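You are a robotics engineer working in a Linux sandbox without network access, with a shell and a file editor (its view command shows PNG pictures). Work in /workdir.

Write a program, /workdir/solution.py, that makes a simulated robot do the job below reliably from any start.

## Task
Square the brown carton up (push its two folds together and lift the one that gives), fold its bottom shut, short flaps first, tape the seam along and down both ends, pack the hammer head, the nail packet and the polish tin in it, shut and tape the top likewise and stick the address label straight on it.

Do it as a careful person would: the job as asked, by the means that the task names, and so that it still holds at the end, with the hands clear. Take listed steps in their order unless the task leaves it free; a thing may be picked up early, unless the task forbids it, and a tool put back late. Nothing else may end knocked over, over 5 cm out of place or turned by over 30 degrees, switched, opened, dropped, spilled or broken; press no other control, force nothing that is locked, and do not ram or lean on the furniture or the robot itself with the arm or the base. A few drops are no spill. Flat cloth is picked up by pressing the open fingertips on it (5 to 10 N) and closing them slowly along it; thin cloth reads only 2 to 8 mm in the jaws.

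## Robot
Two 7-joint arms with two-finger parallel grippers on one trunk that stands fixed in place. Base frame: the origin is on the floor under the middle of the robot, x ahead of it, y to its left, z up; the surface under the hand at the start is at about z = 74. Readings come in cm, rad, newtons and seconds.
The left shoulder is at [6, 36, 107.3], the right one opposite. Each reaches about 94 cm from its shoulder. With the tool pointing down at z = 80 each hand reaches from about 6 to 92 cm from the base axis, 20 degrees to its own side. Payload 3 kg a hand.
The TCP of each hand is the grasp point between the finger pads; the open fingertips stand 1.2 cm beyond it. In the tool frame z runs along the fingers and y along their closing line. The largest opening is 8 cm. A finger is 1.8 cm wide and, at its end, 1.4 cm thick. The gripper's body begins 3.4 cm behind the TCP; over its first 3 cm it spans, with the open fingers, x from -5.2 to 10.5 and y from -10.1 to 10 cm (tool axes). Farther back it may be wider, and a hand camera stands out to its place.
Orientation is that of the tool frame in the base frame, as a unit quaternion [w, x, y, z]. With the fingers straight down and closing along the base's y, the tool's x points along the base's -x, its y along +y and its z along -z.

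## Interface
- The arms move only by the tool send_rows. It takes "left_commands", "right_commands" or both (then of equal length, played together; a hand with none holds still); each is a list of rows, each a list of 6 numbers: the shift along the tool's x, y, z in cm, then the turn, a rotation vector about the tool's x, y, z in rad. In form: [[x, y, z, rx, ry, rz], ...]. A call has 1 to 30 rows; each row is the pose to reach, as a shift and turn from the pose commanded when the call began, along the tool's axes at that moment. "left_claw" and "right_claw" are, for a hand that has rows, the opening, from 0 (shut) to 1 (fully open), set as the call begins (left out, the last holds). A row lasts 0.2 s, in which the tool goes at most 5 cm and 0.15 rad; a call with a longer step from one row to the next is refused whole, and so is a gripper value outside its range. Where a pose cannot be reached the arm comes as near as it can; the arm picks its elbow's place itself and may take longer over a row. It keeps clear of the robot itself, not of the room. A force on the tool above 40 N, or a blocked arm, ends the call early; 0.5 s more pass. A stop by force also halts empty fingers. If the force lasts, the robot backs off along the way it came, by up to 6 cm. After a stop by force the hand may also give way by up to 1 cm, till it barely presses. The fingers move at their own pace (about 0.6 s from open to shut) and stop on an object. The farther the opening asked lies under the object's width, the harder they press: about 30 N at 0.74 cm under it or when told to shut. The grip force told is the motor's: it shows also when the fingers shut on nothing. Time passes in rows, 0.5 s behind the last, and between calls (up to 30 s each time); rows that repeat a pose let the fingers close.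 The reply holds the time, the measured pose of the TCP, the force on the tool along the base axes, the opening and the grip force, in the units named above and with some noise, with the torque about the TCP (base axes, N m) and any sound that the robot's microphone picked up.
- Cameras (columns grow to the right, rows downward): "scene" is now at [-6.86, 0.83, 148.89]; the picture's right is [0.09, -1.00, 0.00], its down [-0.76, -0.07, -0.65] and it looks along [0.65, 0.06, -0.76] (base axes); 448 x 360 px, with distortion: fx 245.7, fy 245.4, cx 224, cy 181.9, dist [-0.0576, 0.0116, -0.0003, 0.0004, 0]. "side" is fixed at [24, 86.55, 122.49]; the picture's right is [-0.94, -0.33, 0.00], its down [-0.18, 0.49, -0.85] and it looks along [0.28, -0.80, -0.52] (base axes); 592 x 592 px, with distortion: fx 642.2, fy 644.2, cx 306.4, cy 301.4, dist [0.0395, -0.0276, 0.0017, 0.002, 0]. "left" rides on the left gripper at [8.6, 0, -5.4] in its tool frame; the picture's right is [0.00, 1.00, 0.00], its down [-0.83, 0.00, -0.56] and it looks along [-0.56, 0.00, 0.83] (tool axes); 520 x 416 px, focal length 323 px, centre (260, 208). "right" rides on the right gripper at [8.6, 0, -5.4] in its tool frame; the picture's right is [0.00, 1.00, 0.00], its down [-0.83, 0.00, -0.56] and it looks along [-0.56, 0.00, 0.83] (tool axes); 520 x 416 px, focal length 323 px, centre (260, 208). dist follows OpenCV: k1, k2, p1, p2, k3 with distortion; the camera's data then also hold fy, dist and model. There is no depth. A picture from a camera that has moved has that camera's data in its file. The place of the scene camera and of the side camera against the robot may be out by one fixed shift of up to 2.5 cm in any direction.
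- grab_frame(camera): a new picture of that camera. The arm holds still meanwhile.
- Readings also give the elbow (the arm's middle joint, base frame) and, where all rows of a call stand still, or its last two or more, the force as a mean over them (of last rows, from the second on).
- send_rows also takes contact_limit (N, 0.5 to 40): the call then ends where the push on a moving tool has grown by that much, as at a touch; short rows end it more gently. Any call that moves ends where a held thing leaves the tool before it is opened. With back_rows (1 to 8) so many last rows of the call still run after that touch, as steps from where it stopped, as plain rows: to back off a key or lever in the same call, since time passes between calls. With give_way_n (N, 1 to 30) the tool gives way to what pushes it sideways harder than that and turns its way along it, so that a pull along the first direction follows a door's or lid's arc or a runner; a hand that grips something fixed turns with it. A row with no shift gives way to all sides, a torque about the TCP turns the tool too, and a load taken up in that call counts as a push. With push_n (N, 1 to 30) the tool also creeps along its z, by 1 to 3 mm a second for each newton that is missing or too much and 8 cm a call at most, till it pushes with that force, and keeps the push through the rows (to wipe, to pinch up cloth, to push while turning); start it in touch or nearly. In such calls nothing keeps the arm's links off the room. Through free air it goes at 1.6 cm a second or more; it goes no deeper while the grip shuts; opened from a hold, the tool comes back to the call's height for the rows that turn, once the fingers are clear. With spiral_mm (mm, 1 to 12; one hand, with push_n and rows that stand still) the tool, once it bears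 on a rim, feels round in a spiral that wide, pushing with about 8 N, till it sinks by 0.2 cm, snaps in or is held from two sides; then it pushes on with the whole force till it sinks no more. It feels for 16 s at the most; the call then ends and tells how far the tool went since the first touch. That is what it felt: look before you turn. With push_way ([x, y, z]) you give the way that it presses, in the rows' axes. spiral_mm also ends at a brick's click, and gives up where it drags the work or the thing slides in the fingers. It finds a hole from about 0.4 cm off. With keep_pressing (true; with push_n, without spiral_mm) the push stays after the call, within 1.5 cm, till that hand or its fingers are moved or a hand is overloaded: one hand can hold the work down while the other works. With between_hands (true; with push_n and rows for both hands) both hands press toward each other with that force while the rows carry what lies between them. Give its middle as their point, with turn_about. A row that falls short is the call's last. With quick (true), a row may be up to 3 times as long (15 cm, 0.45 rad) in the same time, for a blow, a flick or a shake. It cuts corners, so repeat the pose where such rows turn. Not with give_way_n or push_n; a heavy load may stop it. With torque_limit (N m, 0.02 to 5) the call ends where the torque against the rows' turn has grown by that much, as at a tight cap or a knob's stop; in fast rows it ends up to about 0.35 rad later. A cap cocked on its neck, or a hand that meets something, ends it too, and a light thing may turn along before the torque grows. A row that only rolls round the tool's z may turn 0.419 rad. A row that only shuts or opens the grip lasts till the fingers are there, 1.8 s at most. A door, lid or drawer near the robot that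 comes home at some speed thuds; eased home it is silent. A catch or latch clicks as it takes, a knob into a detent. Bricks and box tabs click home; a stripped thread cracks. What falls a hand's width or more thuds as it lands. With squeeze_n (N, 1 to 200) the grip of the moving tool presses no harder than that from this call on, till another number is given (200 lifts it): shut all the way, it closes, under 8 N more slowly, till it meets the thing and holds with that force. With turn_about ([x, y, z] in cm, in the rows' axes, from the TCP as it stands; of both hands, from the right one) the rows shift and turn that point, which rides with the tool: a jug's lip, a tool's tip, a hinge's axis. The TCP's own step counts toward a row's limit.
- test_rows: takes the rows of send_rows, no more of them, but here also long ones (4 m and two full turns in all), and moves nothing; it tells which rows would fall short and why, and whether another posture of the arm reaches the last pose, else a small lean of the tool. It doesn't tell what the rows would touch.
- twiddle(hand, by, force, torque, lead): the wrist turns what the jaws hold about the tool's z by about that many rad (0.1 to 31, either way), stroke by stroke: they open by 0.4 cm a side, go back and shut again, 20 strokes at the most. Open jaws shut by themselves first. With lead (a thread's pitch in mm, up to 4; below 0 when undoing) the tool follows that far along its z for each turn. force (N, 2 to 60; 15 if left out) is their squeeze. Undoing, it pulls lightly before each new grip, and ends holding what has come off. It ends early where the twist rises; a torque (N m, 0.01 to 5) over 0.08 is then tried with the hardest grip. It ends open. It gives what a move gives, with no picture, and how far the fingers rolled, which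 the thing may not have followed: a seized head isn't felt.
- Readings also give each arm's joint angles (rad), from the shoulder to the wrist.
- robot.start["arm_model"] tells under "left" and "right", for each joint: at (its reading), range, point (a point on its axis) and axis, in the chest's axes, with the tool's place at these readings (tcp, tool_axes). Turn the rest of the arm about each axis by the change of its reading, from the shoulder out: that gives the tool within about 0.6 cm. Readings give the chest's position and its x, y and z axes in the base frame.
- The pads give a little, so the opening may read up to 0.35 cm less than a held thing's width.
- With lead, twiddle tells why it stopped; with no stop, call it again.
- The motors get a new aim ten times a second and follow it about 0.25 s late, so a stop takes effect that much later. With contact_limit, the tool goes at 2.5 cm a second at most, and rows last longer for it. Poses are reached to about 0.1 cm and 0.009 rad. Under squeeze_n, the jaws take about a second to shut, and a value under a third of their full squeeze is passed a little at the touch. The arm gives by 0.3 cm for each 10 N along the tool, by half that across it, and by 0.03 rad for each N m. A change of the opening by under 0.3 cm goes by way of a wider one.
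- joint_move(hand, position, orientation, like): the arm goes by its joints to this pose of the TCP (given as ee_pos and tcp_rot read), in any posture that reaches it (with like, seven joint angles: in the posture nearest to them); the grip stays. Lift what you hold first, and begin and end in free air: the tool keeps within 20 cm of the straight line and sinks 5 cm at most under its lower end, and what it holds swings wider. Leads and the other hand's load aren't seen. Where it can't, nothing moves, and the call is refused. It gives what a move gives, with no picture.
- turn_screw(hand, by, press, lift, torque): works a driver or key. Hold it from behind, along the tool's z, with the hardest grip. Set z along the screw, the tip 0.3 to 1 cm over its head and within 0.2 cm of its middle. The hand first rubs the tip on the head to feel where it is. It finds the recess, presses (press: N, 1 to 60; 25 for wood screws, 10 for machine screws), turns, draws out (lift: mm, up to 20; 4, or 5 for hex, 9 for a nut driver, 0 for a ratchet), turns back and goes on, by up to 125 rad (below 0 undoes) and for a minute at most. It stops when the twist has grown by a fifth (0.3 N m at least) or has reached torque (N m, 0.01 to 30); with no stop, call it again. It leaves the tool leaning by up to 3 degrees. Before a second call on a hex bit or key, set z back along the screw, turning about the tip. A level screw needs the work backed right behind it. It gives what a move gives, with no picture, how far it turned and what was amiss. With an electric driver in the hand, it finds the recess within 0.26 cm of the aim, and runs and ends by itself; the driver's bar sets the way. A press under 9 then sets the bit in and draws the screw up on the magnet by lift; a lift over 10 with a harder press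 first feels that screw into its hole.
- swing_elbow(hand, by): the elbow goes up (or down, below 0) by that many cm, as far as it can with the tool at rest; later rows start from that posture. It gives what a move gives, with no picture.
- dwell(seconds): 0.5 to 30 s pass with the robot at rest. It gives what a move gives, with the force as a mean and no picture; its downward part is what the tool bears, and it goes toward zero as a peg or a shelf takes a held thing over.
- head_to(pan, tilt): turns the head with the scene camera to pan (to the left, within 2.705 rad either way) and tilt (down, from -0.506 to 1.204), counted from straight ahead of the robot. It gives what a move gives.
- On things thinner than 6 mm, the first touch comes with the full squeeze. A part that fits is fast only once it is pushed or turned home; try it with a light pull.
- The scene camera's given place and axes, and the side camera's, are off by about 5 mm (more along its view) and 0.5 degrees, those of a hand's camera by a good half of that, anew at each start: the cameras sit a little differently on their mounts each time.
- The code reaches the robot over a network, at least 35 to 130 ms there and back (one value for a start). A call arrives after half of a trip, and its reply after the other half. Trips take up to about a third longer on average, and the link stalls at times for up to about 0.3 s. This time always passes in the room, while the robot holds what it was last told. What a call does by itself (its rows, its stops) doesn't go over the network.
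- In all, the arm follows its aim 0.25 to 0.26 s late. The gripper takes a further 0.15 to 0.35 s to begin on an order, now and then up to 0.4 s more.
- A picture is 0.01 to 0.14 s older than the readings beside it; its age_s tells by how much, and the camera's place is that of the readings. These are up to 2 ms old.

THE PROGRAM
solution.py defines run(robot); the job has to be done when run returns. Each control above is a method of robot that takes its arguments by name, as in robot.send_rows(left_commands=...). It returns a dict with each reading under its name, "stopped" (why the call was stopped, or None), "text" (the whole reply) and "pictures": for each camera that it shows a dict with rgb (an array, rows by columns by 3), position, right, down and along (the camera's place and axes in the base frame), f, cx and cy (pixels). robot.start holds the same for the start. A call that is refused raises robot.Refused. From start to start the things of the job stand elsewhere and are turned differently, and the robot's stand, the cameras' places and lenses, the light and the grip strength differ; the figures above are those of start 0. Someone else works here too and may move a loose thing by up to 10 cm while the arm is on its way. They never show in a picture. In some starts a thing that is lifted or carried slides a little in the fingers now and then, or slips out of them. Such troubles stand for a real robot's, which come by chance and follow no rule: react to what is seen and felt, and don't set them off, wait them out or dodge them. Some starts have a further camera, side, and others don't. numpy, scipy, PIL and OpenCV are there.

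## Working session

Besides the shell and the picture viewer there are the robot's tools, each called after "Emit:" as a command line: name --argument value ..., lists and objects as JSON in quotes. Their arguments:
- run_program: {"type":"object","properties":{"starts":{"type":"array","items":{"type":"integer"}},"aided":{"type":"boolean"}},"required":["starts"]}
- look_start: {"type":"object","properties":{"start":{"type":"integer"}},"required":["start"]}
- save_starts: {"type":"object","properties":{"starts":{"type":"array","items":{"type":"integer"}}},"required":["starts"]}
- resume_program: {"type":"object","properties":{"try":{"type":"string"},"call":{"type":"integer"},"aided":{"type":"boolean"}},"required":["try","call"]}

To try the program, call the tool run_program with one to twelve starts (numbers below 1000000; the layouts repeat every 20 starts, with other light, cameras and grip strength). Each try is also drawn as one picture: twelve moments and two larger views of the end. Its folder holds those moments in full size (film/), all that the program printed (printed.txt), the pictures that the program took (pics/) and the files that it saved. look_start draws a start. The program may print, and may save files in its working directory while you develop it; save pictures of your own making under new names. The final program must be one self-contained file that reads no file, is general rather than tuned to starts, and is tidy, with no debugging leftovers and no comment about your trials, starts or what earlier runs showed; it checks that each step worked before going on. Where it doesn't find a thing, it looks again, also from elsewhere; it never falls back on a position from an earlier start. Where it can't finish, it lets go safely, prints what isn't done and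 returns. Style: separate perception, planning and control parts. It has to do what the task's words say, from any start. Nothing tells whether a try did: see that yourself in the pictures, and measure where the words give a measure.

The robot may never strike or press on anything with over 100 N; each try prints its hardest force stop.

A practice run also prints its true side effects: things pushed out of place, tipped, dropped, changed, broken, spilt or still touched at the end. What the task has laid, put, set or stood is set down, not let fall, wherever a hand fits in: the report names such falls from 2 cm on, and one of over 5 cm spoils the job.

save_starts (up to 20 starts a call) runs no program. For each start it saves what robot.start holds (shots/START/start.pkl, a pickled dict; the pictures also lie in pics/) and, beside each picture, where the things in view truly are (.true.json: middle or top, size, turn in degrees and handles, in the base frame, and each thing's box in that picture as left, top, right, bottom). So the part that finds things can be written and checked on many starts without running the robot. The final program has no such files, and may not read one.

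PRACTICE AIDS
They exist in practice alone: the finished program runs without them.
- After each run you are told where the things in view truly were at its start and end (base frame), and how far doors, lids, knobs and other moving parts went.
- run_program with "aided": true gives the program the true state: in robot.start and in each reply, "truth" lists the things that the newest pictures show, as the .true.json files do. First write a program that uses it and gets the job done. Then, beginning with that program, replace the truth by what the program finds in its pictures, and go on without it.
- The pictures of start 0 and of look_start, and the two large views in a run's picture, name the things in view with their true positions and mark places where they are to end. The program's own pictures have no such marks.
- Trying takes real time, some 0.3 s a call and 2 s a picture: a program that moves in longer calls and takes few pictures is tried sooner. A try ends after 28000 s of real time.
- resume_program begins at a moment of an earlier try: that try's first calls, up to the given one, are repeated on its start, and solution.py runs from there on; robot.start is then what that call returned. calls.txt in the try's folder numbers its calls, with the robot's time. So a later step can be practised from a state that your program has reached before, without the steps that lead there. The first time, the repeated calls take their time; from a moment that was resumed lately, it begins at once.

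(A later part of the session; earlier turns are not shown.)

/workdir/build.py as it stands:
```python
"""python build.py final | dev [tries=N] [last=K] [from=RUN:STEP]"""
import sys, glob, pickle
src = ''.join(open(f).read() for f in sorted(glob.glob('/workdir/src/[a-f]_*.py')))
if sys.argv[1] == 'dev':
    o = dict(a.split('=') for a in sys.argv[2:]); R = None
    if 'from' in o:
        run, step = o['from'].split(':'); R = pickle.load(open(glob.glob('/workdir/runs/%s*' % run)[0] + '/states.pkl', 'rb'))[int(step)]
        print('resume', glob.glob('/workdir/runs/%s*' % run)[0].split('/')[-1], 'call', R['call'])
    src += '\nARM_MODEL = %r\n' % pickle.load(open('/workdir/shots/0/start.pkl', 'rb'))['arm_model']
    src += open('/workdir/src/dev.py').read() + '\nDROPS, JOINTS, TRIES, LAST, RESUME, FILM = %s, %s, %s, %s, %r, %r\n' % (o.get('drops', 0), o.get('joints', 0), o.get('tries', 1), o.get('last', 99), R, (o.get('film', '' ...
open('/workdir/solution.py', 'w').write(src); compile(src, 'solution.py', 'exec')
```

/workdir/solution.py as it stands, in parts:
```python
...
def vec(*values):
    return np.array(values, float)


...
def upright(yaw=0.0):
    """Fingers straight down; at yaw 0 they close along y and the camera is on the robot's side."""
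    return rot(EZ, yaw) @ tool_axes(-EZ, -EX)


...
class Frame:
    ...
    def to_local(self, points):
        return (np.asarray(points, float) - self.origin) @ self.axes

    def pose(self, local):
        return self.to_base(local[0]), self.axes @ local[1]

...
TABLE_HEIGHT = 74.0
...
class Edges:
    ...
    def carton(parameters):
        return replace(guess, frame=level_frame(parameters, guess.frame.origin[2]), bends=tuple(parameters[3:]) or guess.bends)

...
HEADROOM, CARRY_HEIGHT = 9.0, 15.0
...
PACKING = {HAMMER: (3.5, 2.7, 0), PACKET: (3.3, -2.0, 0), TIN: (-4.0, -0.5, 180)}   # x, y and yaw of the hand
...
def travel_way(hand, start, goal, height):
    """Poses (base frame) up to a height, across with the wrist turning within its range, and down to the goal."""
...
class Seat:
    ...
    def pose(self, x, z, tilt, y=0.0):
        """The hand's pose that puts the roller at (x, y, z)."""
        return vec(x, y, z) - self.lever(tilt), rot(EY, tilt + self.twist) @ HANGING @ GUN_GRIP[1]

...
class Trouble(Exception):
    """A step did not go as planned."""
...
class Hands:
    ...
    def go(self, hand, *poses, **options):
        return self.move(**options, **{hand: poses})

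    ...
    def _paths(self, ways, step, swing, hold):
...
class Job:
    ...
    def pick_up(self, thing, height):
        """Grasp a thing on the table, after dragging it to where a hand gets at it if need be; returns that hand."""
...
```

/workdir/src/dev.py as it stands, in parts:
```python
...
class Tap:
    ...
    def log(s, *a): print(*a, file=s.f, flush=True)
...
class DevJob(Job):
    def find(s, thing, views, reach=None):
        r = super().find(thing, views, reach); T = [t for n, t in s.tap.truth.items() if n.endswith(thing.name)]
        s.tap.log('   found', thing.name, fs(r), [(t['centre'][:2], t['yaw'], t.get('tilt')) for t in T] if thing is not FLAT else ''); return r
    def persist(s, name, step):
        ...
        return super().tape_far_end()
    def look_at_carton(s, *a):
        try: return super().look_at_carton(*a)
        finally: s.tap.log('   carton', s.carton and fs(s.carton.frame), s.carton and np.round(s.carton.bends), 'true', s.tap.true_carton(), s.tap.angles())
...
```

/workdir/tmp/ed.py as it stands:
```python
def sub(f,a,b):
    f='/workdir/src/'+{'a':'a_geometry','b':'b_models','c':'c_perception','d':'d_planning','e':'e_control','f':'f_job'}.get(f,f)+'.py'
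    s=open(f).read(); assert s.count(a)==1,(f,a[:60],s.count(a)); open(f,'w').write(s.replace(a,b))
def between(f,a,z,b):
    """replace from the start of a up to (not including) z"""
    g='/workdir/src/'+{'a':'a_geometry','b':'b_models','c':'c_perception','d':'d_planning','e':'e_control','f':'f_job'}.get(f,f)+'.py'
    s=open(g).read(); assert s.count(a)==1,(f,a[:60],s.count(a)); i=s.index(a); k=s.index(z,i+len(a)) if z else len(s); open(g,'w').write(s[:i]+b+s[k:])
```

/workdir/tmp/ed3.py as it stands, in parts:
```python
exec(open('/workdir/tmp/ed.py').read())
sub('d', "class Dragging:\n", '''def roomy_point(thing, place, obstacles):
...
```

```bash
cd /workdir && cat > tmp/ed4.py <<'EOF'
exec(open('/workdir/tmp/ed.py').read())
sub('dev', "    def look_at_carton(s, *a):\n", '''    lost = ()
    def bring(s, item):
        if s.lost.count(item) >= IDROPS: return super().bring(item)
        H, frame = s.hands, s.carton.frame; hand = s.pick_up(item, 13); s.lost += (item,); x, y, yaw = PACKING[item]
        aside = frame.to_local(H.aim[hand][0])[1]; height = CARRY_HEIGHT if abs(aside) > 15 else CARRY_HEIGHT + 7
        way = travel_way(hand, H.aim[hand], frame.pose((vec(x, np.sign(aside) * 16, height), upright(yaw))), TABLE_HEIGHT + height)
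        path = H._paths({hand: way + [frame.pose((vec(x, y, height), upright(yaw)))]}, 4.5, 0.14, 2)[hand]
        rng = np.random.default_rng(int(1e4 * abs(H.pose('left')[0][0]))); k = min(int(rng.integers(1, 12)), len(path) - 4, 28)
        try: H.go(hand, *path[:k], hold=0); H.go(hand, *path[k:k + 4], hold=0, opening=8)
        finally: s.held = None; s.tap.log('   DROP', item.name, k, 'of', len(path), frame.to_local(path[min(k + 2, len(path) - 1)][0]))
        s.troubles -= 1; raise Trouble('DROPPED')
    def look_at_carton(s, *a):
''')
sub('dev', "[(t['centre'][:2], t['yaw'], t.get('tilt')) for t in T]", "[(t['centre'], t['yaw'], t.get('tilt')) for t in T]")
s=open('/workdir/build.py').read()
s=s.replace("'\\nDROPS, JOINTS","'\\nIDROPS = %s' % o.get('idrops', 0) + '\\nDROPS, JOINTS")
open('/workdir/build.py','w').write(s)
EOF
python tmp/ed4.py; python build.py dev tries=99 last=11 idrops=1; tail -3 solution.py | cut -c1-200
```

```text
IDROPS = 1
DROPS, JOINTS, TRIES, LAST, RESUME, FILM = 0, 0, 99, 11, None, ([''], 8, 'scene')
```

Emit:
run_program --starts '[210,211,212,213,214,215,216,217,218,219]' --aided true

```text
start 210: the program ran to its end; ended at 898 s after 333 calls; force stops 0; side effects: order polish is still touched; picture: runs/078_start210/film.png
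truly, at the start (base frame, cm): brown carton middle [61.7, 11.2, 74.2], turned -67.0 degrees; hammer head middle [55.9, 28.3, 75.5], turned -169.0 degrees; brown carton inside top [58.0, 9.7, 81.3], turned -67.0 degrees; nail packet middle [64.5, 40.1, 75.4], turned 154.0 degrees; polish tin middle [60.2, -40.2, 75.6], turned -24.0 degrees; address label middle [80.0, 39.1, 81.5], turned -85.0 degrees; brown carton back bottom flap middle [59.6, -4.8, 75.1], turned to 0.0 degrees (shut 90.0, open 0.0); brown carton right bottom flap middle [61.1, -7.5, 74.4], turned to -0.0 degrees (shut 90.0, open 0.0); brown carton front bottom flap middle [54.2, 8.1, 74.2], turned to 0.0 degrees (shut 90.0, open 0.0); brown carton left bottom flap middle [53.4, 11.0, 74.8], turned to 0.0 degrees (shut 90.0, open 0.0); brown carton back wall middle [67.1, -1.7, 75.1], turned to 178.0 degrees (shut 90.0, open 0.0); brown carton right wall middle [68.3, -4.5, 74.4], turned to 2.0 degrees (shut 90.0, open 0.0); brown carton left wall middle [60.5, 14.0, 74.8], turned to 2.0 degrees (shut 90.0, open 0.0); brown carton left top flap middle [67.7, 17.0, 74.8], turned to 0.0 degrees (shut 90.0, open 0.0); brown carton back top flap middle [74.6, 1.4, 75.1], turned to 0.0 degrees (shut 90.0, open 0.0); red tape gun middle [72.4, -21.6, 76.9], turned 10.0 degrees
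truly, at the end (base frame, cm): brown carton middle [60.9, 3.9, 78.7], turned -176.0 degrees; hammer head middle [62.8, 13.8, 76.2], turned -175.0 degrees; brown carton inside top [60.4, 11.1, 74.8], turned -176.0 degrees; nail packet middle [63.5, 9.5, 76.1], turned -176.0 degrees; polish tin middle [56.7, 4.9, 88.4], turned 7.0 degrees; address label middle [80.0, 39.1, 81.5], turned -85.0 degrees; brown carton right top flap middle [49.9, 10.3, 86.5], turned to -0.0 degrees (shut 90.0, open 0.0); brown carton front top flap middle [61.2, 0.4, 83.1], turned to -93.5 degrees (shut 90.0, open 0.0); brown carton right wall middle [49.9, 10.3, 78.7], turned to 87.3 degrees (shut 90.0, open 0.0); brown carton left top flap middle [70.2, 11.8, 86.5], turned to 0.0 degrees (shut 90.0, open 0.0); brown carton right bottom flap middle [53.5, 10.7, 74.7], turned to 92.4 degrees (shut 90.0, open 0.0); brown carton front bottom flap middle [60.7, 7.5, 74.2], turned to 90.2 degrees (shut 90.0, open 0.0); brown carton back wall middle [59.2, 18.2, 78.7], turned to 92.7 degrees (shut 90.0, open 0.0); brown carton back bottom flap middle [59.5, 14.6, 74.2], turned to 90.2 degrees (shut 90.0, open 0.0); brown carton back top flap middle [59.0, 21.7, 83.1], turned to -94.0 degrees (shut 90.0, open 0.0); brown carton left wall middle [70.2, 11.8, 78.7], turned to 87.3 degrees (shut 90.0, open 0.0)
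truly, parts that move: brown carton back bottom flap turns from 90 (shut) to 0 (open) degrees: 0 at the start, 0 to 90.5 on the way, 90.2 at the end; brown carton right bottom flap turns from 90 (shut) to 0 (open) degrees: -0 at the start, -0 to 156.8 on the way, 92.4 at the end; brown carton front bottom flap turns from 90 (shut) to 0 (open) degrees: 0 at the start, 0 to 90.5 on the way, 90.2 at the end; brown carton left bottom flap turns from 90 (shut) to 0 (open) degrees: 0 at the start, 0 to 156.9 on the way, 89.8 at the end; brown carton back wall turns from 90 (shut) to 0 (open) degrees: 178 at the start, 45 to 178 on the way, 92.7 at the end; brown carton right wall turns from 90 (shut) to 0 (open) degrees: 2 at the start, 2 to 135 on the way, 87.3 at the end; brown carton left wall turns from 90 (shut) to 0 (open) degrees: 2 at the start, 2 to 135 on the way, 87.3 at the end; brown carton left top flap turns from 90 (shut) to 0 (open) degrees: 0 at the start, 0 to 0 on the way, 0 at the end
1.00 1.00 1.00 call 198 Trying to pack the hammer head: DROPPED.
call 253 Trying to pack the nail packet: DROPPED.
call 308 Trying to pack the polish tin: DROPPED.
call 325 Trying to pack the polish tin: an arm fell short.
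call 327 Trying to pack the polish tin: an arm fell short.
call 329 Trying to pack the polish tin: an arm fell short.
call 331 Trying to pack the polish tin: an arm fell short.
call 333 Trying to pack the polish tin: an arm fell short.

start 211: the program ran to its end; ended at 886 s after 316 calls; force stops 0; side effects: order polish is still touched; picture: runs/078_start211/film.png
truly, at the start (base frame, cm): brown carton middle [55.3, 5.6, 74.2], turned -153.0 degrees; hammer head middle [37.8, 30.5, 75.5], turned -101.0 degrees; brown carton inside top [53.5, 9.1, 81.3], turned -153.0 degrees; nail packet middle [44.6, 41.5, 75.4], turned 58.0 degrees; polish tin middle [48.7, -43.9, 75.6], turned -70.0 degrees; address label middle [56.3, 33.0, 81.5], turned -90.0 degrees; label feeder middle [60.1, 33.0, 77.7], turned -90.0 degrees; brown carton back top flap middle [46.6, -8.0, 75.1], turned to 0.0 degrees (shut 90.0, open 0.0); brown carton front top flap middle [59.0, -1.6, 74.2], turned to 0.0 degrees (shut 90.0, open 0.0); red tape gun middle [52.4, -26.6, 76.9], turned 10.0 degrees; brown carton left top flap middle [61.5, 0.1, 74.8], turned to 0.0 degrees (shut 90.0, open 0.0); leaflet middle [80.9, 2.0, 87.3], turned -90.0 degrees; brown carton left bottom flap middle [54.5, 13.9, 74.8], turned to 0.0 degrees (shut 90.0, open 0.0); brown carton back wall middle [42.9, -0.8, 75.1], turned to 178.0 degrees (shut 90.0, open 0.0); brown carton left wall middle [58.0, 7.0, 74.8], turned to 2.0 degrees (shut 90.0, open 0.0); brown carton front bottom flap middle [51.6, 12.8, 74.2], turned to 0.0 degrees (shut 90.0, open 0.0)
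truly, at the end (base frame, cm): brown carton middle [52.0, -2.2, 78.7], turned -176.0 degrees; hammer head middle [54.0, 7.6, 76.2], turned -177.0 degrees; brown carton inside top [51.5, 5.0, 74.8], turned -176.0 degrees; nail packet middle [54.7, 3.6, 76.1], turned 4.0 degrees; polish tin middle [48.0, -1.3, 87.9], turned 119.0 degrees; address label middle [56.3, 33.0, 81.5], turned -90.0 degrees; brown carton front top flap middle [52.3, -5.8, 83.0], turned to -94.8 degrees (shut 90.0, open 0.0); brown carton right top flap middle [41.1, 4.2, 86.5], turned to -0.0 degrees (shut 90.0, open 0.0); brown carton right wall middle [41.1, 4.2, 78.7], turned to 87.5 degrees (shut 90.0, open 0.0); brown carton left top flap middle [61.4, 5.7, 86.5], turned to 0.0 degrees (shut 90.0, open 0.0); brown carton front bottom flap middle [51.8, 1.4, 74.2], turned to 90.2 degrees (shut 90.0, open 0.0); brown carton right bottom flap middle [44.6, 4.6, 74.7], turned to 92.8 degrees (shut 90.0, open 0.0); brown carton back wall middle [50.4, 12.1, 78.7], turned to 92.5 degrees (shut 90.0, open 0.0); brown carton back bottom flap middle [50.7, 8.5, 74.2], turned to 90.2 degrees (shut 90.0, open 0.0); brown carton back top flap middle [50.2, 15.6, 83.0], turned to -94.5 degrees (shut 90.0, open 0.0); brown carton left wall middle [61.4, 5.7, 78.7], turned to 87.5 degrees (shut 90.0, open 0.0)
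truly, parts that move: brown carton back top flap turns from 90 (shut) to 0 (open) degrees: 0 at the start, -156.4 to 0.6 on the way, -94.5 at the end; brown carton front top flap turns from 90 (shut) to 0 (open) degrees: 0 at the start, -157.3 to 1.7 on the way, -94.8 at the end; brown carton left top flap turns from 90 (shut) to 0 (open) degrees: 0 at the start, 0 to 0 on the way, 0 at the end; brown carton left bottom flap turns from 90 (shut) to 0 (open) degrees: 0 at the start, 0 to 155.9 on the way, 89.8 at the end; brown carton back wall turns from 90 (shut) to 0 (open) degrees: 178 at the start, 45 to 178 on the way, 92.5 at the end; brown carton left wall turns from 90 (shut) to 0 (open) degrees: 2 at the start, 2 to 135 on the way, 87.5 at the end; brown carton front bottom flap turns from 90 (shut) to 0 (open) degrees: 0 at the start, 0 to 90.5 on the way, 90.2 at the end; brown carton back bottom flap turns from 90 (shut) to 0 (open) degrees: 0 at the start, -0.2 to 90.5 on the way, 90.2 at the end
1.00 1.00 1.00 call 197 Trying to pack the hammer head: DROPPED.
call 245 Trying to pack the nail packet: DROPPED.
call 290 Trying to pack the polish tin: DROPPED.
call 308 Trying to pack the polish tin: an arm fell short.
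call 310 Trying to pack the polish tin: an arm fell short.
call 312 Trying to pack the polish tin: an arm fell short.
call 314 Trying to pack the polish tin: an arm fell short.
call 316 Trying to pack the polish tin: an arm fell short.

start 212: the program ran to its end; ended at 923 s after 321 calls; force stops 0; side effects: none; picture: runs/078_start212/film.png
truly, at the start (base frame, cm): brown carton middle [38.1, 10.9, 74.2], turned -68.0 degrees; hammer head middle [29.8, 37.6, 75.5], turned -22.0 degrees; brown carton inside top [34.5, 9.4, 81.3], turned -68.0 degrees; nail packet middle [40.5, 38.9, 75.4], turned -82.0 degrees; polish tin middle [42.2, -39.0, 75.6], turned -160.0 degrees; address label middle [47.5, 32.0, 81.5], turned -87.0 degrees; label feeder middle [51.3, 32.2, 77.7], turned -87.0 degrees; brown carton left top flap middle [44.2, 16.6, 74.8], turned to 0.0 degrees (shut 90.0, open 0.0); brown carton front top flap middle [45.7, 13.9, 74.2], turned to 0.0 degrees (shut 90.0, open 0.0); brown carton left wall middle [37.0, 13.7, 74.8], turned to 2.0 degrees (shut 90.0, open 0.0); brown carton back wall middle [43.4, -2.1, 75.1], turned to 178.0 degrees (shut 90.0, open 0.0); brown carton back bottom flap middle [35.8, -5.1, 75.1], turned to 0.0 degrees (shut 90.0, open 0.0); brown carton right wall middle [44.5, -4.9, 74.4], turned to 2.0 degrees (shut 90.0, open 0.0); brown carton right bottom flap middle [37.3, -7.8, 74.4], turned to -0.0 degrees (shut 90.0, open 0.0); brown carton back top flap middle [50.9, 1.0, 75.1], turned to 0.0 degrees (shut 90.0, open 0.0); red tape gun middle [47.4, -21.6, 76.9], turned 10.0 degrees
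truly, at the end (base frame, cm): brown carton middle [47.6, 1.3, 78.7], turned -170.0 degrees; hammer head middle [48.8, 11.2, 76.2], turned -171.0 degrees; brown carton inside top [46.3, 8.3, 74.8], turned -170.0 degrees; nail packet middle [49.6, 7.1, 76.1], turned 10.0 degrees; polish tin middle [41.9, 7.0, 76.3], turned -109.0 degrees; address label middle [47.5, 32.0, 81.5], turned -87.0 degrees; brown carton back top flap middle [43.8, 18.8, 83.1], turned to -93.9 degrees (shut 90.0, open 0.0); brown carton front top flap middle [48.3, -2.2, 83.0], turned to -94.6 degrees (shut 90.0, open 0.0); brown carton right top flap middle [36.0, 6.4, 86.5], turned to 0.0 degrees (shut 90.0, open 0.0); brown carton left top flap middle [56.0, 10.1, 86.5], turned to 0.0 degrees (shut 90.0, open 0.0); brown carton back wall middle [44.4, 15.3, 78.7], turned to 92.7 degrees (shut 90.0, open 0.0); leaflet middle [75.1, -0.9, 87.3], turned -90.0 degrees; label feeder middle [51.3, 32.2, 77.7], turned -87.0 degrees; red tape gun middle [47.4, -21.6, 76.9], turned 10.0 degrees; brown carton right wall middle [36.0, 6.4, 78.7], turned to 87.3 degrees (shut 90.0, open 0.0); brown carton left wall middle [56.0, 10.1, 78.7], turned to 87.3 degrees (shut 90.0, open 0.0)
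truly, parts that move: brown carton left top flap turns from 90 (shut) to 0 (open) degrees: 0 at the start, 0 to 0 on the way, 0 at the end; brown carton front top flap turns from 90 (shut) to 0 (open) degrees: 0 at the start, -156.8 to 0.8 on the way, -94.6 at the end; brown carton left wall turns from 90 (shut) to 0 (open) degrees: 2 at the start, 2 to 135 on the way, 87.3 at the end; brown carton back wall turns from 90 (shut) to 0 (open) degrees: 178 at the start, 45 to 178 on the way, 92.7 at the end; brown carton back bottom flap turns from 90 (shut) to 0 (open) degrees: 0 at the start, -0.1 to 90.5 on the way, 90.1 at the end; brown carton right wall turns from 90 (shut) to 0 (open) degrees: 2 at the start, 2 to 135 on the way, 87.3 at the end; brown carton right bottom flap turns from 90 (shut) to 0 (open) degrees: -0 at the start, -0 to 159.1 on the way, 89.8 at the end; brown carton back top flap turns from 90 (shut) to 0 (open) degrees: 0 at the start, -155.5 to 1.9 on the way, -93.9 at the end
1.00 1.00 1.00 call 196 Trying to pack the hammer head: DROPPED.
call 243 Trying to pack the nail packet: DROPPED.
call 284 Trying to pack the polish tin: DROPPED.
done 321

start 213: the program ran to its end; ended at 924 s after 310 calls; force stops 0; side effects: none; picture: runs/078_start213/film.png
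truly, at the start (base frame, cm): brown carton middle [43.8, 7.4, 74.2], turned -115.0 degrees; hammer head middle [30.0, 27.4, 75.5], turned 92.0 degrees; brown carton inside top [40.2, 9.0, 81.3], turned -115.0 degrees; nail packet middle [33.5, 43.0, 75.4], turned -155.0 degrees; polish tin middle [26.4, -21.0, 75.6], turned -164.0 degrees; address label middle [46.4, 30.8, 81.5], turned -84.0 degrees; label feeder middle [50.2, 31.2, 77.7], turned -84.0 degrees; brown carton back top flap middle [45.3, -8.7, 75.1], turned to 0.0 degrees (shut 90.0, open 0.0); brown carton back wall middle [37.9, -5.3, 75.1], turned to 178.0 degrees (shut 90.0, open 0.0); brown carton front top flap middle [51.1, 4.0, 74.2], turned to 0.0 degrees (shut 90.0, open 0.0); brown carton left top flap middle [52.0, 6.9, 74.8], turned to 0.0 degrees (shut 90.0, open 0.0); brown carton left wall middle [45.0, 10.1, 74.8], turned to 2.0 degrees (shut 90.0, open 0.0); brown carton back bottom flap middle [30.5, -1.9, 75.1], turned to 0.0 degrees (shut 90.0, open 0.0); red tape gun middle [47.4, -26.6, 76.9], turned 10.0 degrees; brown carton right bottom flap middle [29.6, -4.8, 74.4], turned to -0.0 degrees (shut 90.0, open 0.0); brown carton front bottom flap middle [36.4, 10.8, 74.2], turned to 0.0 degrees (shut 90.0, open 0.0)
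truly, at the end (base frame, cm): brown carton middle [46.3, 2.4, 78.7], turned -166.0 degrees; hammer head middle [46.4, 12.4, 76.2], turned -167.0 degrees; brown carton inside top [44.6, 9.4, 74.8], turned -166.0 degrees; nail packet middle [48.0, 8.6, 76.1], turned -166.0 degrees; polish tin middle [40.6, 7.8, 76.3], turned 28.0 degrees; address label middle [46.4, 30.8, 81.5], turned -84.0 degrees; brown carton back top flap middle [41.5, 19.7, 83.0], turned to -95.1 degrees (shut 90.0, open 0.0); brown carton front top flap middle [47.2, -1.0, 83.0], turned to -95.3 degrees (shut 90.0, open 0.0); brown carton left top flap middle [54.2, 11.8, 86.5], turned to 0.0 degrees (shut 90.0, open 0.0); brown carton right top flap middle [34.4, 6.9, 86.5], turned to 0.0 degrees (shut 90.0, open 0.0); brown carton back wall middle [42.3, 16.2, 78.7], turned to 92.7 degrees (shut 90.0, open 0.0); label feeder middle [50.2, 31.2, 77.7], turned -84.0 degrees; leaflet middle [77.1, -5.7, 87.3], turned -93.0 degrees; brown carton left wall middle [54.2, 11.8, 78.7], turned to 87.3 degrees (shut 90.0, open 0.0); brown carton right wall middle [34.4, 6.9, 78.7], turned to 87.3 degrees (shut 90.0, open 0.0); brown carton back bottom flap middle [43.2, 12.8, 74.2], turned to 90.1 degrees (shut 90.0, open 0.0)
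truly, parts that move: brown carton back top flap turns from 90 (shut) to 0 (open) degrees: 0 at the start, -157.3 to 1.3 on the way, -95.1 at the end; brown carton back wall turns from 90 (shut) to 0 (open) degrees: 178 at the start, 45 to 178 on the way, 92.7 at the end; brown carton front top flap turns from 90 (shut) to 0 (open) degrees: 0 at the start, -157.7 to 1.1 on the way, -95.3 at the end; brown carton left top flap turns from 90 (shut) to 0 (open) degrees: 0 at the start, 0 to 0 on the way, 0 at the end; brown carton left wall turns from 90 (shut) to 0 (open) degrees: 2 at the start, 2 to 135 on the way, 87.3 at the end; brown carton back bottom flap turns from 90 (shut) to 0 (open) degrees: 0 at the start, 0 to 90.5 on the way, 90.1 at the end; brown carton right bottom flap turns from 90 (shut) to 0 (open) degrees: -0 at the start, -0 to 156.5 on the way, 89.8 at the end; brown carton front bottom flap turns from 90 (shut) to 0 (open) degrees: 0 at the start, 0 to 90.5 on the way, 90.1 at the end
1.00 1.00 1.00 call 212 Trying to pack the hammer head: DROPPED.
call 253 Trying to pack the nail packet: DROPPED.
call 283 Trying to pack the polish tin: DROPPED.
done 310

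start 214: the program ran to its end; ended at 899 s after 320 calls; force stops 0; side effects: order polish is still touched; picture: runs/078_start214/film.png
truly, at the start (base frame, cm): brown carton middle [50.6, 18.0, 74.2], turned -71.0 degrees; hammer head middle [34.3, 25.9, 75.5], turned -97.0 degrees; brown carton inside top [46.8, 16.7, 81.3], turned -71.0 degrees; nail packet middle [40.7, 38.7, 75.4], turned -44.0 degrees; polish tin middle [39.0, -38.5, 75.6], turned 136.0 degrees; address label middle [53.4, 41.7, 81.5], turned -107.0 degrees; brown carton back bottom flap middle [47.5, 2.1, 75.1], turned to 0.0 degrees (shut 90.0, open 0.0); brown carton back wall middle [55.2, 4.8, 75.1], turned to 178.0 degrees (shut 90.0, open 0.0); red tape gun middle [52.4, -21.6, 76.9], turned 10.0 degrees; label feeder middle [57.0, 40.6, 77.7], turned -107.0 degrees; brown carton back top flap middle [62.9, 7.5, 75.1], turned to 0.0 degrees (shut 90.0, open 0.0); brown carton front bottom flap middle [42.9, 15.4, 74.2], turned to 0.0 degrees (shut 90.0, open 0.0); brown carton left bottom flap middle [42.3, 18.3, 74.8], turned to 0.0 degrees (shut 90.0, open 0.0); brown carton left wall middle [49.6, 20.9, 74.8], turned to 2.0 degrees (shut 90.0, open 0.0); brown carton left top flap middle [56.9, 23.4, 74.8], turned to 0.0 degrees (shut 90.0, open 0.0); brown carton front top flap middle [58.2, 20.7, 74.2], turned to 0.0 degrees (shut 90.0, open 0.0)
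truly, at the end (base frame, cm): brown carton middle [51.9, 2.8, 78.7], turned -171.0 degrees; hammer head middle [52.7, 12.7, 76.2], turned 8.0 degrees; brown carton inside top [50.8, 9.9, 74.8], turned -171.0 degrees; nail packet middle [53.7, 8.6, 76.1], turned 9.0 degrees; polish tin middle [47.6, 3.1, 87.9], turned 22.0 degrees; address label middle [53.4, 41.7, 81.5], turned -107.0 degrees; brown carton front top flap middle [52.4, -0.7, 83.1], turned to -93.6 degrees (shut 90.0, open 0.0); brown carton right top flap middle [40.4, 8.2, 86.5], turned to -0.0 degrees (shut 90.0, open 0.0); brown carton right wall middle [40.4, 8.3, 78.7], turned to 87.3 degrees (shut 90.0, open 0.0); brown carton left top flap middle [60.5, 11.4, 86.5], turned to 0.0 degrees (shut 90.0, open 0.0); brown carton front bottom flap middle [51.3, 6.3, 74.2], turned to 90.2 degrees (shut 90.0, open 0.0); brown carton right bottom flap middle [43.9, 9.0, 74.7], turned to 92.5 degrees (shut 90.0, open 0.0); brown carton back wall middle [49.0, 16.9, 78.7], turned to 92.7 degrees (shut 90.0, open 0.0); brown carton back bottom flap middle [49.6, 13.3, 74.2], turned to 90.1 degrees (shut 90.0, open 0.0); brown carton back top flap middle [48.5, 20.4, 83.0], turned to -94.4 degrees (shut 90.0, open 0.0); brown carton left wall middle [60.5, 11.4, 78.7], turned to 87.3 degrees (shut 90.0, open 0.0)
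truly, parts that move: brown carton back bottom flap turns from 90 (shut) to 0 (open) degrees: 0 at the start, 0 to 90.5 on the way, 90.1 at the end; brown carton back wall turns from 90 (shut) to 0 (open) degrees: 178 at the start, 45 to 178 on the way, 92.7 at the end; brown carton back top flap turns from 90 (shut) to 0 (open) degrees: 0 at the start, -156 to 1.3 on the way, -94.4 at the end; brown carton front bottom flap turns from 90 (shut) to 0 (open) degrees: 0 at the start, 0 to 90.5 on the way, 90.2 at the end; brown carton left bottom flap turns from 90 (shut) to 0 (open) degrees: 0 at the start, 0 to 155.3 on the way, 89.8 at the end; brown carton left wall turns from 90 (shut) to 0 (open) degrees: 2 at the start, 2 to 135 on the way, 87.3 at the end; brown carton left top flap turns from 90 (shut) to 0 (open) degrees: 0 at the start, 0 to 0 on the way, 0 at the end; brown carton front top flap turns from 90 (shut) to 0 (open) degrees: 0 at the start, -155.2 to 0.7 on the way, -93.6 at the end
1.00 1.00 1.00 call 200 Trying to pack the hammer head: DROPPED.
call 215 Trying to pack the hammer head: a move was stopped (stopped in row 8 (right hand): the held thing left the tool; the commanded pose is now the measured one).
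call 251 Trying to pack the nail packet: DROPPED.
call 294 Trying to pack the polish tin: DROPPED.
call 312 Trying to pack the polish tin: an arm fell short.
call 314 Trying to pack the polish tin: an arm fell short.
call 316 Trying to pack the polish tin: an arm fell short.
call 318 Trying to pack the polish tin: an arm fell short.
call 320 Trying to pack the polish tin: an arm fell short.

start 215: the program ran to its end; ended at 903 s after 319 calls; force stops 0; side effects: order polish is still touched; picture: runs/078_start215/film.png
truly, at the start (base frame, cm): brown carton middle [52.2, 3.4, 74.2], turned -144.0 degrees; hammer head middle [34.8, 25.1, 75.5], turned -94.0 degrees; brown carton inside top [49.9, 6.6, 81.3], turned -144.0 degrees; nail packet middle [37.5, 38.0, 75.4], turned -172.0 degrees; polish tin middle [49.3, -43.0, 75.6], turned -146.0 degrees; address label middle [47.7, 37.0, 81.5], turned -107.0 degrees; label feeder middle [51.3, 35.8, 77.7], turned -107.0 degrees; leaflet middle [77.4, 2.3, 87.3], turned -91.0 degrees; brown carton left bottom flap middle [50.1, 11.4, 74.8], turned to 0.0 degrees (shut 90.0, open 0.0); brown carton left top flap middle [59.2, -1.1, 74.8], turned to 0.0 degrees (shut 90.0, open 0.0); brown carton front top flap middle [56.9, -3.2, 74.2], turned to 0.0 degrees (shut 90.0, open 0.0); brown carton front bottom flap middle [47.4, 10.0, 74.2], turned to 0.0 degrees (shut 90.0, open 0.0); red tape gun middle [47.4, -26.6, 76.9], turned 10.0 degrees; brown carton left wall middle [54.6, 5.1, 74.8], turned to 2.0 degrees (shut 90.0, open 0.0); brown carton back top flap middle [45.6, -11.4, 75.1], turned to 0.0 degrees (shut 90.0, open 0.0); brown carton back wall middle [40.8, -4.8, 75.1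], turned to 178.0 degrees (shut 90.0, open 0.0)
truly, at the end (base frame, cm): brown carton middle [49.5, 0.9, 78.7], turned -172.0 degrees; hammer head middle [51.0, 10.9, 76.2], turned -172.0 degrees; brown carton inside top [48.5, 8.0, 74.8], turned -172.0 degrees; nail packet middle [51.3, 6.6, 76.1], turned -171.0 degrees; polish tin middle [45.0, 1.6, 87.9], turned 4.0 degrees; address label middle [47.7, 37.0, 81.5], turned -107.0 degrees; brown carton right top flap middle [38.1, 6.4, 86.5], turned to -0.0 degrees (shut 90.0, open 0.0); brown carton front top flap middle [50.0, -2.7, 83.0], turned to -94.4 degrees (shut 90.0, open 0.0); brown carton right wall middle [38.1, 6.4, 78.7], turned to 87.3 degrees (shut 90.0, open 0.0); brown carton left top flap middle [58.2, 9.4, 86.5], turned to 0.0 degrees (shut 90.0, open 0.0); brown carton right bottom flap middle [41.6, 7.1, 74.8], turned to 93.2 degrees (shut 90.0, open 0.0); brown carton front bottom flap middle [49.0, 4.4, 74.2], turned to 90.2 degrees (shut 90.0, open 0.0); brown carton back wall middle [46.8, 15.0, 78.7], turned to 92.7 degrees (shut 90.0, open 0.0); brown carton back top flap middle [46.3, 18.5, 83.0], turned to -94.8 degrees (shut 90.0, open 0.0); brown carton back bottom flap middle [47.3, 11.4, 74.2], turned to 90.1 degrees (shut 90.0, open 0.0); brown carton left wall middle [58.2, 9.4, 78.7], turned to 87.3 degrees (shut 90.0, open 0.0)
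truly, parts that move: brown carton left bottom flap turns from 90 (shut) to 0 (open) degrees: 0 at the start, 0 to 155.9 on the way, 89.8 at the end; brown carton left top flap turns from 90 (shut) to 0 (open) degrees: 0 at the start, 0 to 0 on the way, 0 at the end; brown carton front top flap turns from 90 (shut) to 0 (open) degrees: 0 at the start, -156.3 to 0.9 on the way, -94.4 at the end; brown carton front bottom flap turns from 90 (shut) to 0 (open) degrees: 0 at the start, 0 to 90.5 on the way, 90.2 at the end; brown carton left wall turns from 90 (shut) to 0 (open) degrees: 2 at the start, 2 to 135 on the way, 87.3 at the end; brown carton back top flap turns from 90 (shut) to 0 (open) degrees: 0 at the start, -156.8 to 1.3 on the way, -94.8 at the end; brown carton back wall turns from 90 (shut) to 0 (open) degrees: 178 at the start, 45 to 178 on the way, 92.7 at the end; brown carton back bottom flap turns from 90 (shut) to 0 (open) degrees: 0 at the start, -0.3 to 90.5 on the way, 90.1 at the end
1.00 1.00 1.00 call 213 Trying to pack the hammer head: DROPPED.
call 262 Trying to pack the nail packet: DROPPED.
call 293 Trying to pack the polish tin: DROPPED.
call 311 Trying to pack the polish tin: an arm fell short.
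call 313 Trying to pack the polish tin: an arm fell short.
call 315 Trying to pack the polish tin: an arm fell short.
call 317 Trying to pack the polish tin: an arm fell short.
call 319 Trying to pack the polish tin: an arm fell short.

start 216: the program ran to its end; ended at 1009 s after 360 calls; force stops 0; side effects: none; picture: runs/078_start216/film.png
truly, at the start (base frame, cm): brown carton middle [51.4, 9.9, 74.2], turned 173.0 degrees; hammer head middle [36.5, 31.6, 75.5], turned -180.0 degrees; brown carton inside top [51.8, 13.9, 81.3], turned 173.0 degrees; nail packet middle [46.2, 44.0, 75.4], turned -56.0 degrees; polish tin middle [31.4, -27.2, 75.6], turned 16.0 degrees; address label middle [60.0, 34.6, 81.5], turned -100.0 degrees; label feeder middle [63.8, 34.0, 77.7], turned -100.0 degrees; brown carton left top flap middle [53.4, 1.9, 74.8], turned to 0.0 degrees (shut 90.0, open 0.0); brown carton front top flap middle [50.4, 1.8, 74.2], turned to 0.0 degrees (shut 90.0, open 0.0); brown carton back bottom flap middle [38.5, 19.7, 75.1], turned to 0.0 degrees (shut 90.0, open 0.0); brown carton front bottom flap middle [52.3, 18.0, 74.2], turned to 0.0 degrees (shut 90.0, open 0.0); brown carton left bottom flap middle [55.3, 17.2, 74.8], turned to 0.0 degrees (shut 90.0, open 0.0); brown carton back top flap middle [36.5, 3.5, 75.1], turned to 0.0 degrees (shut 90.0, open 0.0); brown carton right bottom flap middle [35.4, 19.7, 74.4], turned to -0.0 degrees (shut 90.0, open 0.0); red tape gun middle [52.4, -26.6, 76.9], turned 10.0 degrees; brown carton left wall middle [54.4, 9.6, 74.8], turned to 2.0 degrees (shut 90.0, open 0.0)
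truly, at the end (base frame, cm): brown carton middle [49.5, 5.6, 78.7], turned -165.0 degrees; hammer head middle [50.0, 15.6, 76.2], turned -166.0 degrees; brown carton inside top [47.6, 12.5, 74.8], turned -165.0 degrees; nail packet middle [50.9, 11.7, 76.1], turned 16.0 degrees; polish tin middle [43.7, 11.0, 76.3], turned -171.0 degrees; address label middle [60.0, 34.6, 81.5], turned -100.0 degrees; brown carton back top flap middle [44.2, 22.7, 82.9], turned to -97.2 degrees (shut 90.0, open 0.0); brown carton front top flap middle [50.4, 2.2, 83.0], turned to -94.8 degrees (shut 90.0, open 0.0); brown carton right top flap middle [37.5, 9.7, 86.5], turned to -0.0 degrees (shut 90.0, open 0.0); brown carton left top flap middle [57.1, 15.2, 86.5], turned to 0.0 degrees (shut 90.0, open 0.0); brown carton back wall middle [45.1, 19.3, 78.7], turned to 92.7 degrees (shut 90.0, open 0.0); brown carton right wall middle [37.5, 9.8, 78.7], turned to 87.3 degrees (shut 90.0, open 0.0); brown carton left wall middle [57.1, 15.2, 78.7], turned to 87.3 degrees (shut 90.0, open 0.0); brown carton back bottom flap middle [46.0, 15.8, 74.2], turned to 90.1 degrees (shut 90.0, open 0.0); brown carton front bottom flap middle [48.6, 9.1, 74.2], turned to 90.2 degrees (shut 90.0, open 0.0); leaflet middle [82.2, 2.3, 87.3], turned -94.0 degrees
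truly, parts that move: brown carton left top flap turns from 90 (shut) to 0 (open) degrees: 0 at the start, 0 to 0 on the way, 0 at the end; brown carton front top flap turns from 90 (shut) to 0 (open) degrees: 0 at the start, -157 to 1.1 on the way, -94.8 at the end; brown carton back bottom flap turns from 90 (shut) to 0 (open) degrees: 0 at the start, -0.1 to 90.5 on the way, 90.1 at the end; brown carton front bottom flap turns from 90 (shut) to 0 (open) degrees: 0 at the start, 0 to 90.5 on the way, 90.2 at the end; brown carton left bottom flap turns from 90 (shut) to 0 (open) degrees: 0 at the start, 0 to 156.8 on the way, 89.8 at the end; brown carton back top flap turns from 90 (shut) to 0 (open) degrees: 0 at the start, -160.5 to 1.3 on the way, -97.2 at the end; brown carton right bottom flap turns from 90 (shut) to 0 (open) degrees: -0 at the start, -0 to 157.7 on the way, 89.9 at the end; brown carton left wall turns from 90 (shut) to 0 (open) degrees: 2 at the start, 2 to 135 on the way, 87.3 at the end
1.00 1.00 1.00 call 219 Trying to pack the hammer head: DROPPED.
call 263 Trying to pack the nail packet: the fingers met something beside the nail packet.
call 276 Trying to pack the nail packet: DROPPED.
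call 308 Trying to pack the polish tin: DROPPED.
done 360

start 217: the program ran to its end; ended at 960 s after 329 calls; force stops 0; side effects: none; picture: runs/078_start217/film.png
truly, at the start (base frame, cm): brown carton middle [35.5, 8.4, 74.2], turned -78.0 degrees; hammer head middle [38.9, 34.8, 75.5], turned 63.0 degrees; brown carton inside top [31.6, 7.6, 81.3], turned -78.0 degrees; nail packet middle [47.9, 30.4, 75.4], turned 72.0 degrees; polish tin middle [44.8, -38.1, 75.6], turned -171.0 degrees; address label middle [60.2, 37.3, 81.5], turned -96.0 degrees; brown carton back top flap middle [46.3, -3.6, 75.1], turned to 0.0 degrees (shut 90.0, open 0.0); brown carton back wall middle [38.4, -5.3, 75.1], turned to 178.0 degrees (shut 90.0, open 0.0); red tape gun middle [47.4, -21.6, 76.9], turned 10.0 degrees; label feeder middle [64.0, 36.9, 77.7], turned -96.0 degrees; leaflet middle [79.7, 7.0, 87.3], turned -85.0 degrees; brown carton front top flap middle [43.4, 10.1, 74.2], turned to 0.0 degrees (shut 90.0, open 0.0); brown carton left top flap middle [42.4, 13.0, 74.8], turned to 0.0 degrees (shut 90.0, open 0.0); brown carton left wall middle [34.8, 11.4, 74.8], turned to 2.0 degrees (shut 90.0, open 0.0); brown carton back bottom flap middle [30.4, -7.0, 75.1], turned to 0.0 degrees (shut 90.0, open 0.0); brown carton right bottom flap middle [31.4, -9.8, 74.4], turned to -0.0 degrees (shut 90.0, open 0.0)
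truly, at the end (base frame, cm): brown carton middle [50.4, 6.5, 78.7], turned -164.0 degrees; hammer head middle [50.0, 16.4, 76.2], turned -164.0 degrees; brown carton inside top [48.5, 13.4, 74.8], turned -164.0 degrees; nail packet middle [51.8, 12.6, 76.1], turned 16.0 degrees; polish tin middle [44.8, 11.9, 76.3], turned -48.0 degrees; address label middle [60.2, 37.3, 81.5], turned -96.0 degrees; brown carton back top flap middle [44.9, 23.5, 82.9], turned to -95.9 degrees (shut 90.0, open 0.0); brown carton front top flap middle [51.4, 3.1, 83.0], turned to -94.8 degrees (shut 90.0, open 0.0); brown carton right top flap middle [38.4, 10.5, 86.5], turned to 0.0 degrees (shut 90.0, open 0.0); brown carton left top flap middle [57.9, 16.1, 86.5], turned to 0.0 degrees (shut 90.0, open 0.0); brown carton back wall middle [45.9, 20.1, 78.7], turned to 92.7 degrees (shut 90.0, open 0.0); brown carton right wall middle [38.4, 10.5, 78.7], turned to 87.3 degrees (shut 90.0, open 0.0); brown carton left wall middle [57.9, 16.1, 78.7], turned to 87.3 degrees (shut 90.0, open 0.0); leaflet middle [79.7, 7.0, 87.3], turned -85.0 degrees; brown carton back bottom flap middle [46.9, 16.7, 74.2], turned to 90.1 degrees (shut 90.0, open 0.0); red tape gun middle [47.3, -21.6, 76.9], turned 10.0 degrees
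truly, parts that move: brown carton back top flap turns from 90 (shut) to 0 (open) degrees: 0 at the start, -158.5 to 2 on the way, -95.9 at the end; brown carton back wall turns from 90 (shut) to 0 (open) degrees: 178 at the start, 45 to 178 on the way, 92.7 at the end; brown carton front top flap turns from 90 (shut) to 0 (open) degrees: 0 at the start, -157.1 to 0.9 on the way, -94.8 at the end; brown carton left top flap turns from 90 (shut) to 0 (open) degrees: 0 at the start, 0 to 0 on the way, 0 at the end; brown carton left wall turns from 90 (shut) to 0 (open) degrees: 2 at the start, 2 to 135 on the way, 87.3 at the end; brown carton back bottom flap turns from 90 (shut) to 0 (open) degrees: 0 at the start, -0.2 to 90.5 on the way, 90.1 at the end; brown carton right bottom flap turns from 90 (shut) to 0 (open) degrees: -0 at the start, -0 to 155.7 on the way, 89.8 at the end; brown carton right top flap turns from 90 (shut) to 0 (open) degrees: -0 at the start, -0 to -0 on the way, 0 at the end
1.00 1.00 1.00 call 208 Trying to pack the hammer head: DROPPED.
call 237 Trying to pack the nail packet: DROPPED.
call 291 Trying to pack the polish tin: DROPPED.
done 329

start 218: the program ran to its end; ended at 810 s after 276 calls; force stops 0; side effects: order polish is still touched; picture: runs/078_start218/film.png
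truly, at the start (base frame, cm): brown carton middle [45.9, 17.3, 74.2], turned -56.0 degrees; hammer head middle [53.1, 47.6, 75.5], turned -130.0 degrees; brown carton inside top [42.7, 15.0, 81.3], turned -56.0 degrees; nail packet middle [48.8, 36.8, 75.4], turned -11.0 degrees; polish tin middle [49.3, -33.3, 75.6], turned -55.0 degrees; address label middle [67.7, 43.2, 81.5], turned -60.0 degrees; brown carton back bottom flap middle [47.0, 1.1, 75.1], turned to 0.0 degrees (shut 90.0, open 0.0); brown carton back wall middle [53.8, 5.7, 75.1], turned to 178.0 degrees (shut 90.0, open 0.0); brown carton right bottom flap middle [49.0, -1.2, 74.4], turned to -0.0 degrees (shut 90.0, open 0.0); brown carton right wall middle [55.5, 3.2, 74.4], turned to 2.0 degrees (shut 90.0, open 0.0); brown carton back top flap middle [60.5, 10.2, 75.1], turned to 0.0 degrees (shut 90.0, open 0.0); brown carton right top flap middle [61.9, 7.5, 74.4], turned to -0.0 degrees (shut 90.0, open 0.0); red tape gun middle [57.4, -16.6, 76.9], turned 10.0 degrees; brown carton left top flap middle [50.7, 24.1, 74.8], turned to 0.0 degrees (shut 90.0, open 0.0); label feeder middle [70.9, 45.1, 77.7], turned -60.0 degrees; brown carton front top flap middle [52.7, 21.8, 74.2], turned to 0.0 degrees (shut 90.0, open 0.0)
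truly, at the end (base frame, cm): brown carton middle [54.2, 8.4, 78.9], turned -166.0 degrees; hammer head middle [54.1, 18.3, 76.2], turned 14.0 degrees; brown carton inside top [52.5, 15.3, 74.8], turned -166.0 degrees; nail packet middle [55.4, 14.5, 76.2], turned 15.0 degrees; polish tin middle [49.9, 8.6, 87.8], turned -160.0 degrees; address label middle [67.7, 43.2, 81.5], turned -60.0 degrees; brown carton front top flap middle [55.1, 5.0, 83.2], turned to -93.6 degrees (shut 90.0, open 0.0); brown carton right top flap middle [42.3, 12.8, 86.5], turned to -0.0 degrees (shut 90.0, open 0.0); brown carton right wall middle [42.3, 12.8, 78.8], turned to 87.3 degrees (shut 90.0, open 0.0); brown carton left top flap middle [62.0, 17.9, 86.5], turned to 0.2 degrees (shut 90.0, open 0.0); brown carton front bottom flap middle [53.4, 11.8, 74.2], turned to 89.4 degrees (shut 90.0, open 0.0); brown carton right bottom flap middle [45.7, 13.8, 74.8], turned to 92.6 degrees (shut 90.0, open 0.0); brown carton back wall middle [50.1, 22.2, 78.7], turned to 92.7 degrees (shut 90.0, open 0.0); brown carton back bottom flap middle [51.0, 18.7, 74.2], turned to 90.1 degrees (shut 90.0, open 0.0); brown carton back top flap middle [49.2, 25.6, 82.9], turned to -95.5 degrees (shut 90.0, open 0.0); brown carton left wall middle [62.0, 17.8, 78.8], turned to 87.3 degrees (shut 90.0, open 0.0)
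truly, parts that move: brown carton back bottom flap turns from 90 (shut) to 0 (open) degrees: 0 at the start, -0.1 to 90.5 on the way, 90.1 at the end; brown carton back wall turns from 90 (shut) to 0 (open) degrees: 178 at the start, 45 to 178 on the way, 92.7 at the end; brown carton right bottom flap turns from 90 (shut) to 0 (open) degrees: -0 at the start, -0 to 157.1 on the way, 92.6 at the end; brown carton right wall turns from 90 (shut) to 0 (open) degrees: 2 at the start, 2 to 135 on the way, 87.3 at the end; brown carton back top flap turns from 90 (shut) to 0 (open) degrees: 0 at the start, -157.9 to 1.6 on the way, -95.5 at the end; brown carton right top flap turns from 90 (shut) to 0 (open) degrees: -0 at the start, -0 to -0 on the way, -0 at the end; brown carton left top flap turns from 90 (shut) to 0 (open) degrees: 0 at the start, 0 to 0.3 on the way, 0.2 at the end; brown carton front top flap turns from 90 (shut) to 0 (open) degrees: 0 at the start, -155.2 to 0.6 on the way, -93.6 at the end
1.00 1.00 1.00 call 189 Trying to pack the hammer head: DROPPED.
call 221 Trying to pack the nail packet: DROPPED.
call 250 Trying to pack the polish tin: DROPPED.
call 268 Trying to pack the polish tin: an arm fell short.
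call 270 Trying to pack the polish tin: an arm fell short.
call 272 Trying to pack the polish tin: an arm fell short.
call 274 Trying to pack the polish tin: an arm fell short.
call 276 Trying to pack the polish tin: an arm fell short.

start 219: the program ran to its end; ended at 887 s after 263 calls; force stops 0; side effects: none; picture: runs/078_start219/film.png
truly, at the start (base frame, cm): brown carton middle [41.0, 9.0, 74.2], turned -90.0 degrees; hammer head middle [37.8, 39.3, 75.5], turned -84.0 degrees; brown carton inside top [37.0, 9.0, 81.3], turned -90.0 degrees; nail packet middle [28.9, 25.2, 75.4], turned -84.0 degrees; polish tin middle [34.0, -46.2, 75.6], turned 94.0 degrees; address label middle [51.3, 33.0, 81.5], turned -90.0 degrees; label feeder middle [55.1, 33.0, 77.7], turned -90.0 degrees; leaflet middle [75.9, 2.0, 87.3], turned -90.0 degrees; brown carton left wall middle [41.0, 12.0, 74.8], turned to 2.0 degrees (shut 90.0, open 0.0); brown carton left bottom flap middle [33.3, 12.0, 74.8], turned to 0.0 degrees (shut 90.0, open 0.0); brown carton left top flap middle [48.7, 12.0, 74.8], turned to 0.0 degrees (shut 90.0, open 0.0); brown carton back top flap middle [49.1, -5.0, 75.1], turned to 0.0 degrees (shut 90.0, open 0.0); brown carton front bottom flap middle [32.9, 9.0, 74.2], turned to 0.0 degrees (shut 90.0, open 0.0); red tape gun middle [47.4, -26.6, 76.9], turned 10.0 degrees; brown carton front top flap middle [49.1, 9.0, 74.2], turned to 0.0 degrees (shut 90.0, open 0.0); brown carton back wall middle [41.0, -5.0, 75.1], turned to 178.0 degrees (shut 90.0, open 0.0)
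truly, at the end (base frame, cm): brown carton middle [48.1, 2.0, 78.7], turned -172.0 degrees; hammer head middle [47.6, 37.6, 75.5], turned 62.0 degrees; brown carton inside top [47.1, 9.1, 74.8], turned -172.0 degrees; nail packet middle [30.3, 27.7, 75.4], turned -84.0 degrees; polish tin middle [40.8, -46.2, 75.6], turned 94.0 degrees; address label middle [51.3, 33.0, 81.5], turned -90.0 degrees; brown carton left top flap middle [56.9, 10.5, 86.5], turned to 0.0 degrees (shut 90.0, open 0.0); brown carton right top flap middle [36.7, 7.7, 86.5], turned to -0.0 degrees (shut 90.0, open 0.0); brown carton front top flap middle [48.6, -1.5, 83.0], turned to -95.0 degrees (shut 90.0, open 0.0); brown carton back top flap middle [45.1, 19.7, 83.0], turned to -94.6 degrees (shut 90.0, open 0.0); brown carton left wall middle [56.9, 10.5, 78.7], turned to 87.4 degrees (shut 90.0, open 0.0); brown carton back wall middle [45.6, 16.2, 78.7], turned to 92.6 degrees (shut 90.0, open 0.0); brown carton right wall middle [36.7, 7.7, 78.7], turned to 87.4 degrees (shut 90.0, open 0.0); brown carton left bottom flap middle [53.4, 9.8, 74.6], turned to 91.1 degrees (shut 90.0, open 0.0); brown carton front bottom flap middle [47.6, 5.5, 74.2], turned to 90.2 degrees (shut 90.0, open 0.0); brown carton back bottom flap middle [46.0, 12.6, 74.2], turned to 90.2 degrees (shut 90.0, open 0.0)
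truly, parts that move: brown carton left wall turns from 90 (shut) to 0 (open) degrees: 2 at the start, 2 to 135 on the way, 87.4 at the end; brown carton left bottom flap turns from 90 (shut) to 0 (open) degrees: 0 at the start, 0 to 154.6 on the way, 91.1 at the end; brown carton left top flap turns from 90 (shut) to 0 (open) degrees: 0 at the start, 0 to 0 on the way, 0 at the end; brown carton back top flap turns from 90 (shut) to 0 (open) degrees: 0 at the start, -156.4 to 2.3 on the way, -94.6 at the end; brown carton front bottom flap turns from 90 (shut) to 0 (open) degrees: 0 at the start, 0 to 90.5 on the way, 90.2 at the end; brown carton front top flap turns from 90 (shut) to 0 (open) degrees: 0 at the start, -156.9 to 0.9 on the way, -95 at the end; brown carton back wall turns from 90 (shut) to 0 (open) degrees: 178 at the start, 45 to 178 on the way, 92.6 at the end; brown carton back bottom flap turns from 90 (shut) to 0 (open) degrees: 0 at the start, -0.2 to 90.5 on the way, 90.2 at the end
1.00 1.00 1.00 call 214 Trying to pack the hammer head: DROPPED.
call 235 Trying to pack the hammer head: there is no free place for the hammer head.
call 242 Trying to pack the hammer head: there is no free place for the hammer head.
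call 249 Trying to pack the hammer head: there is no free place for the hammer head.
call 256 Trying to pack the hammer head: there is no free place for the hammer head.
call 263 Trying to pack the hammer head: there is no free place for the hammer head.
```

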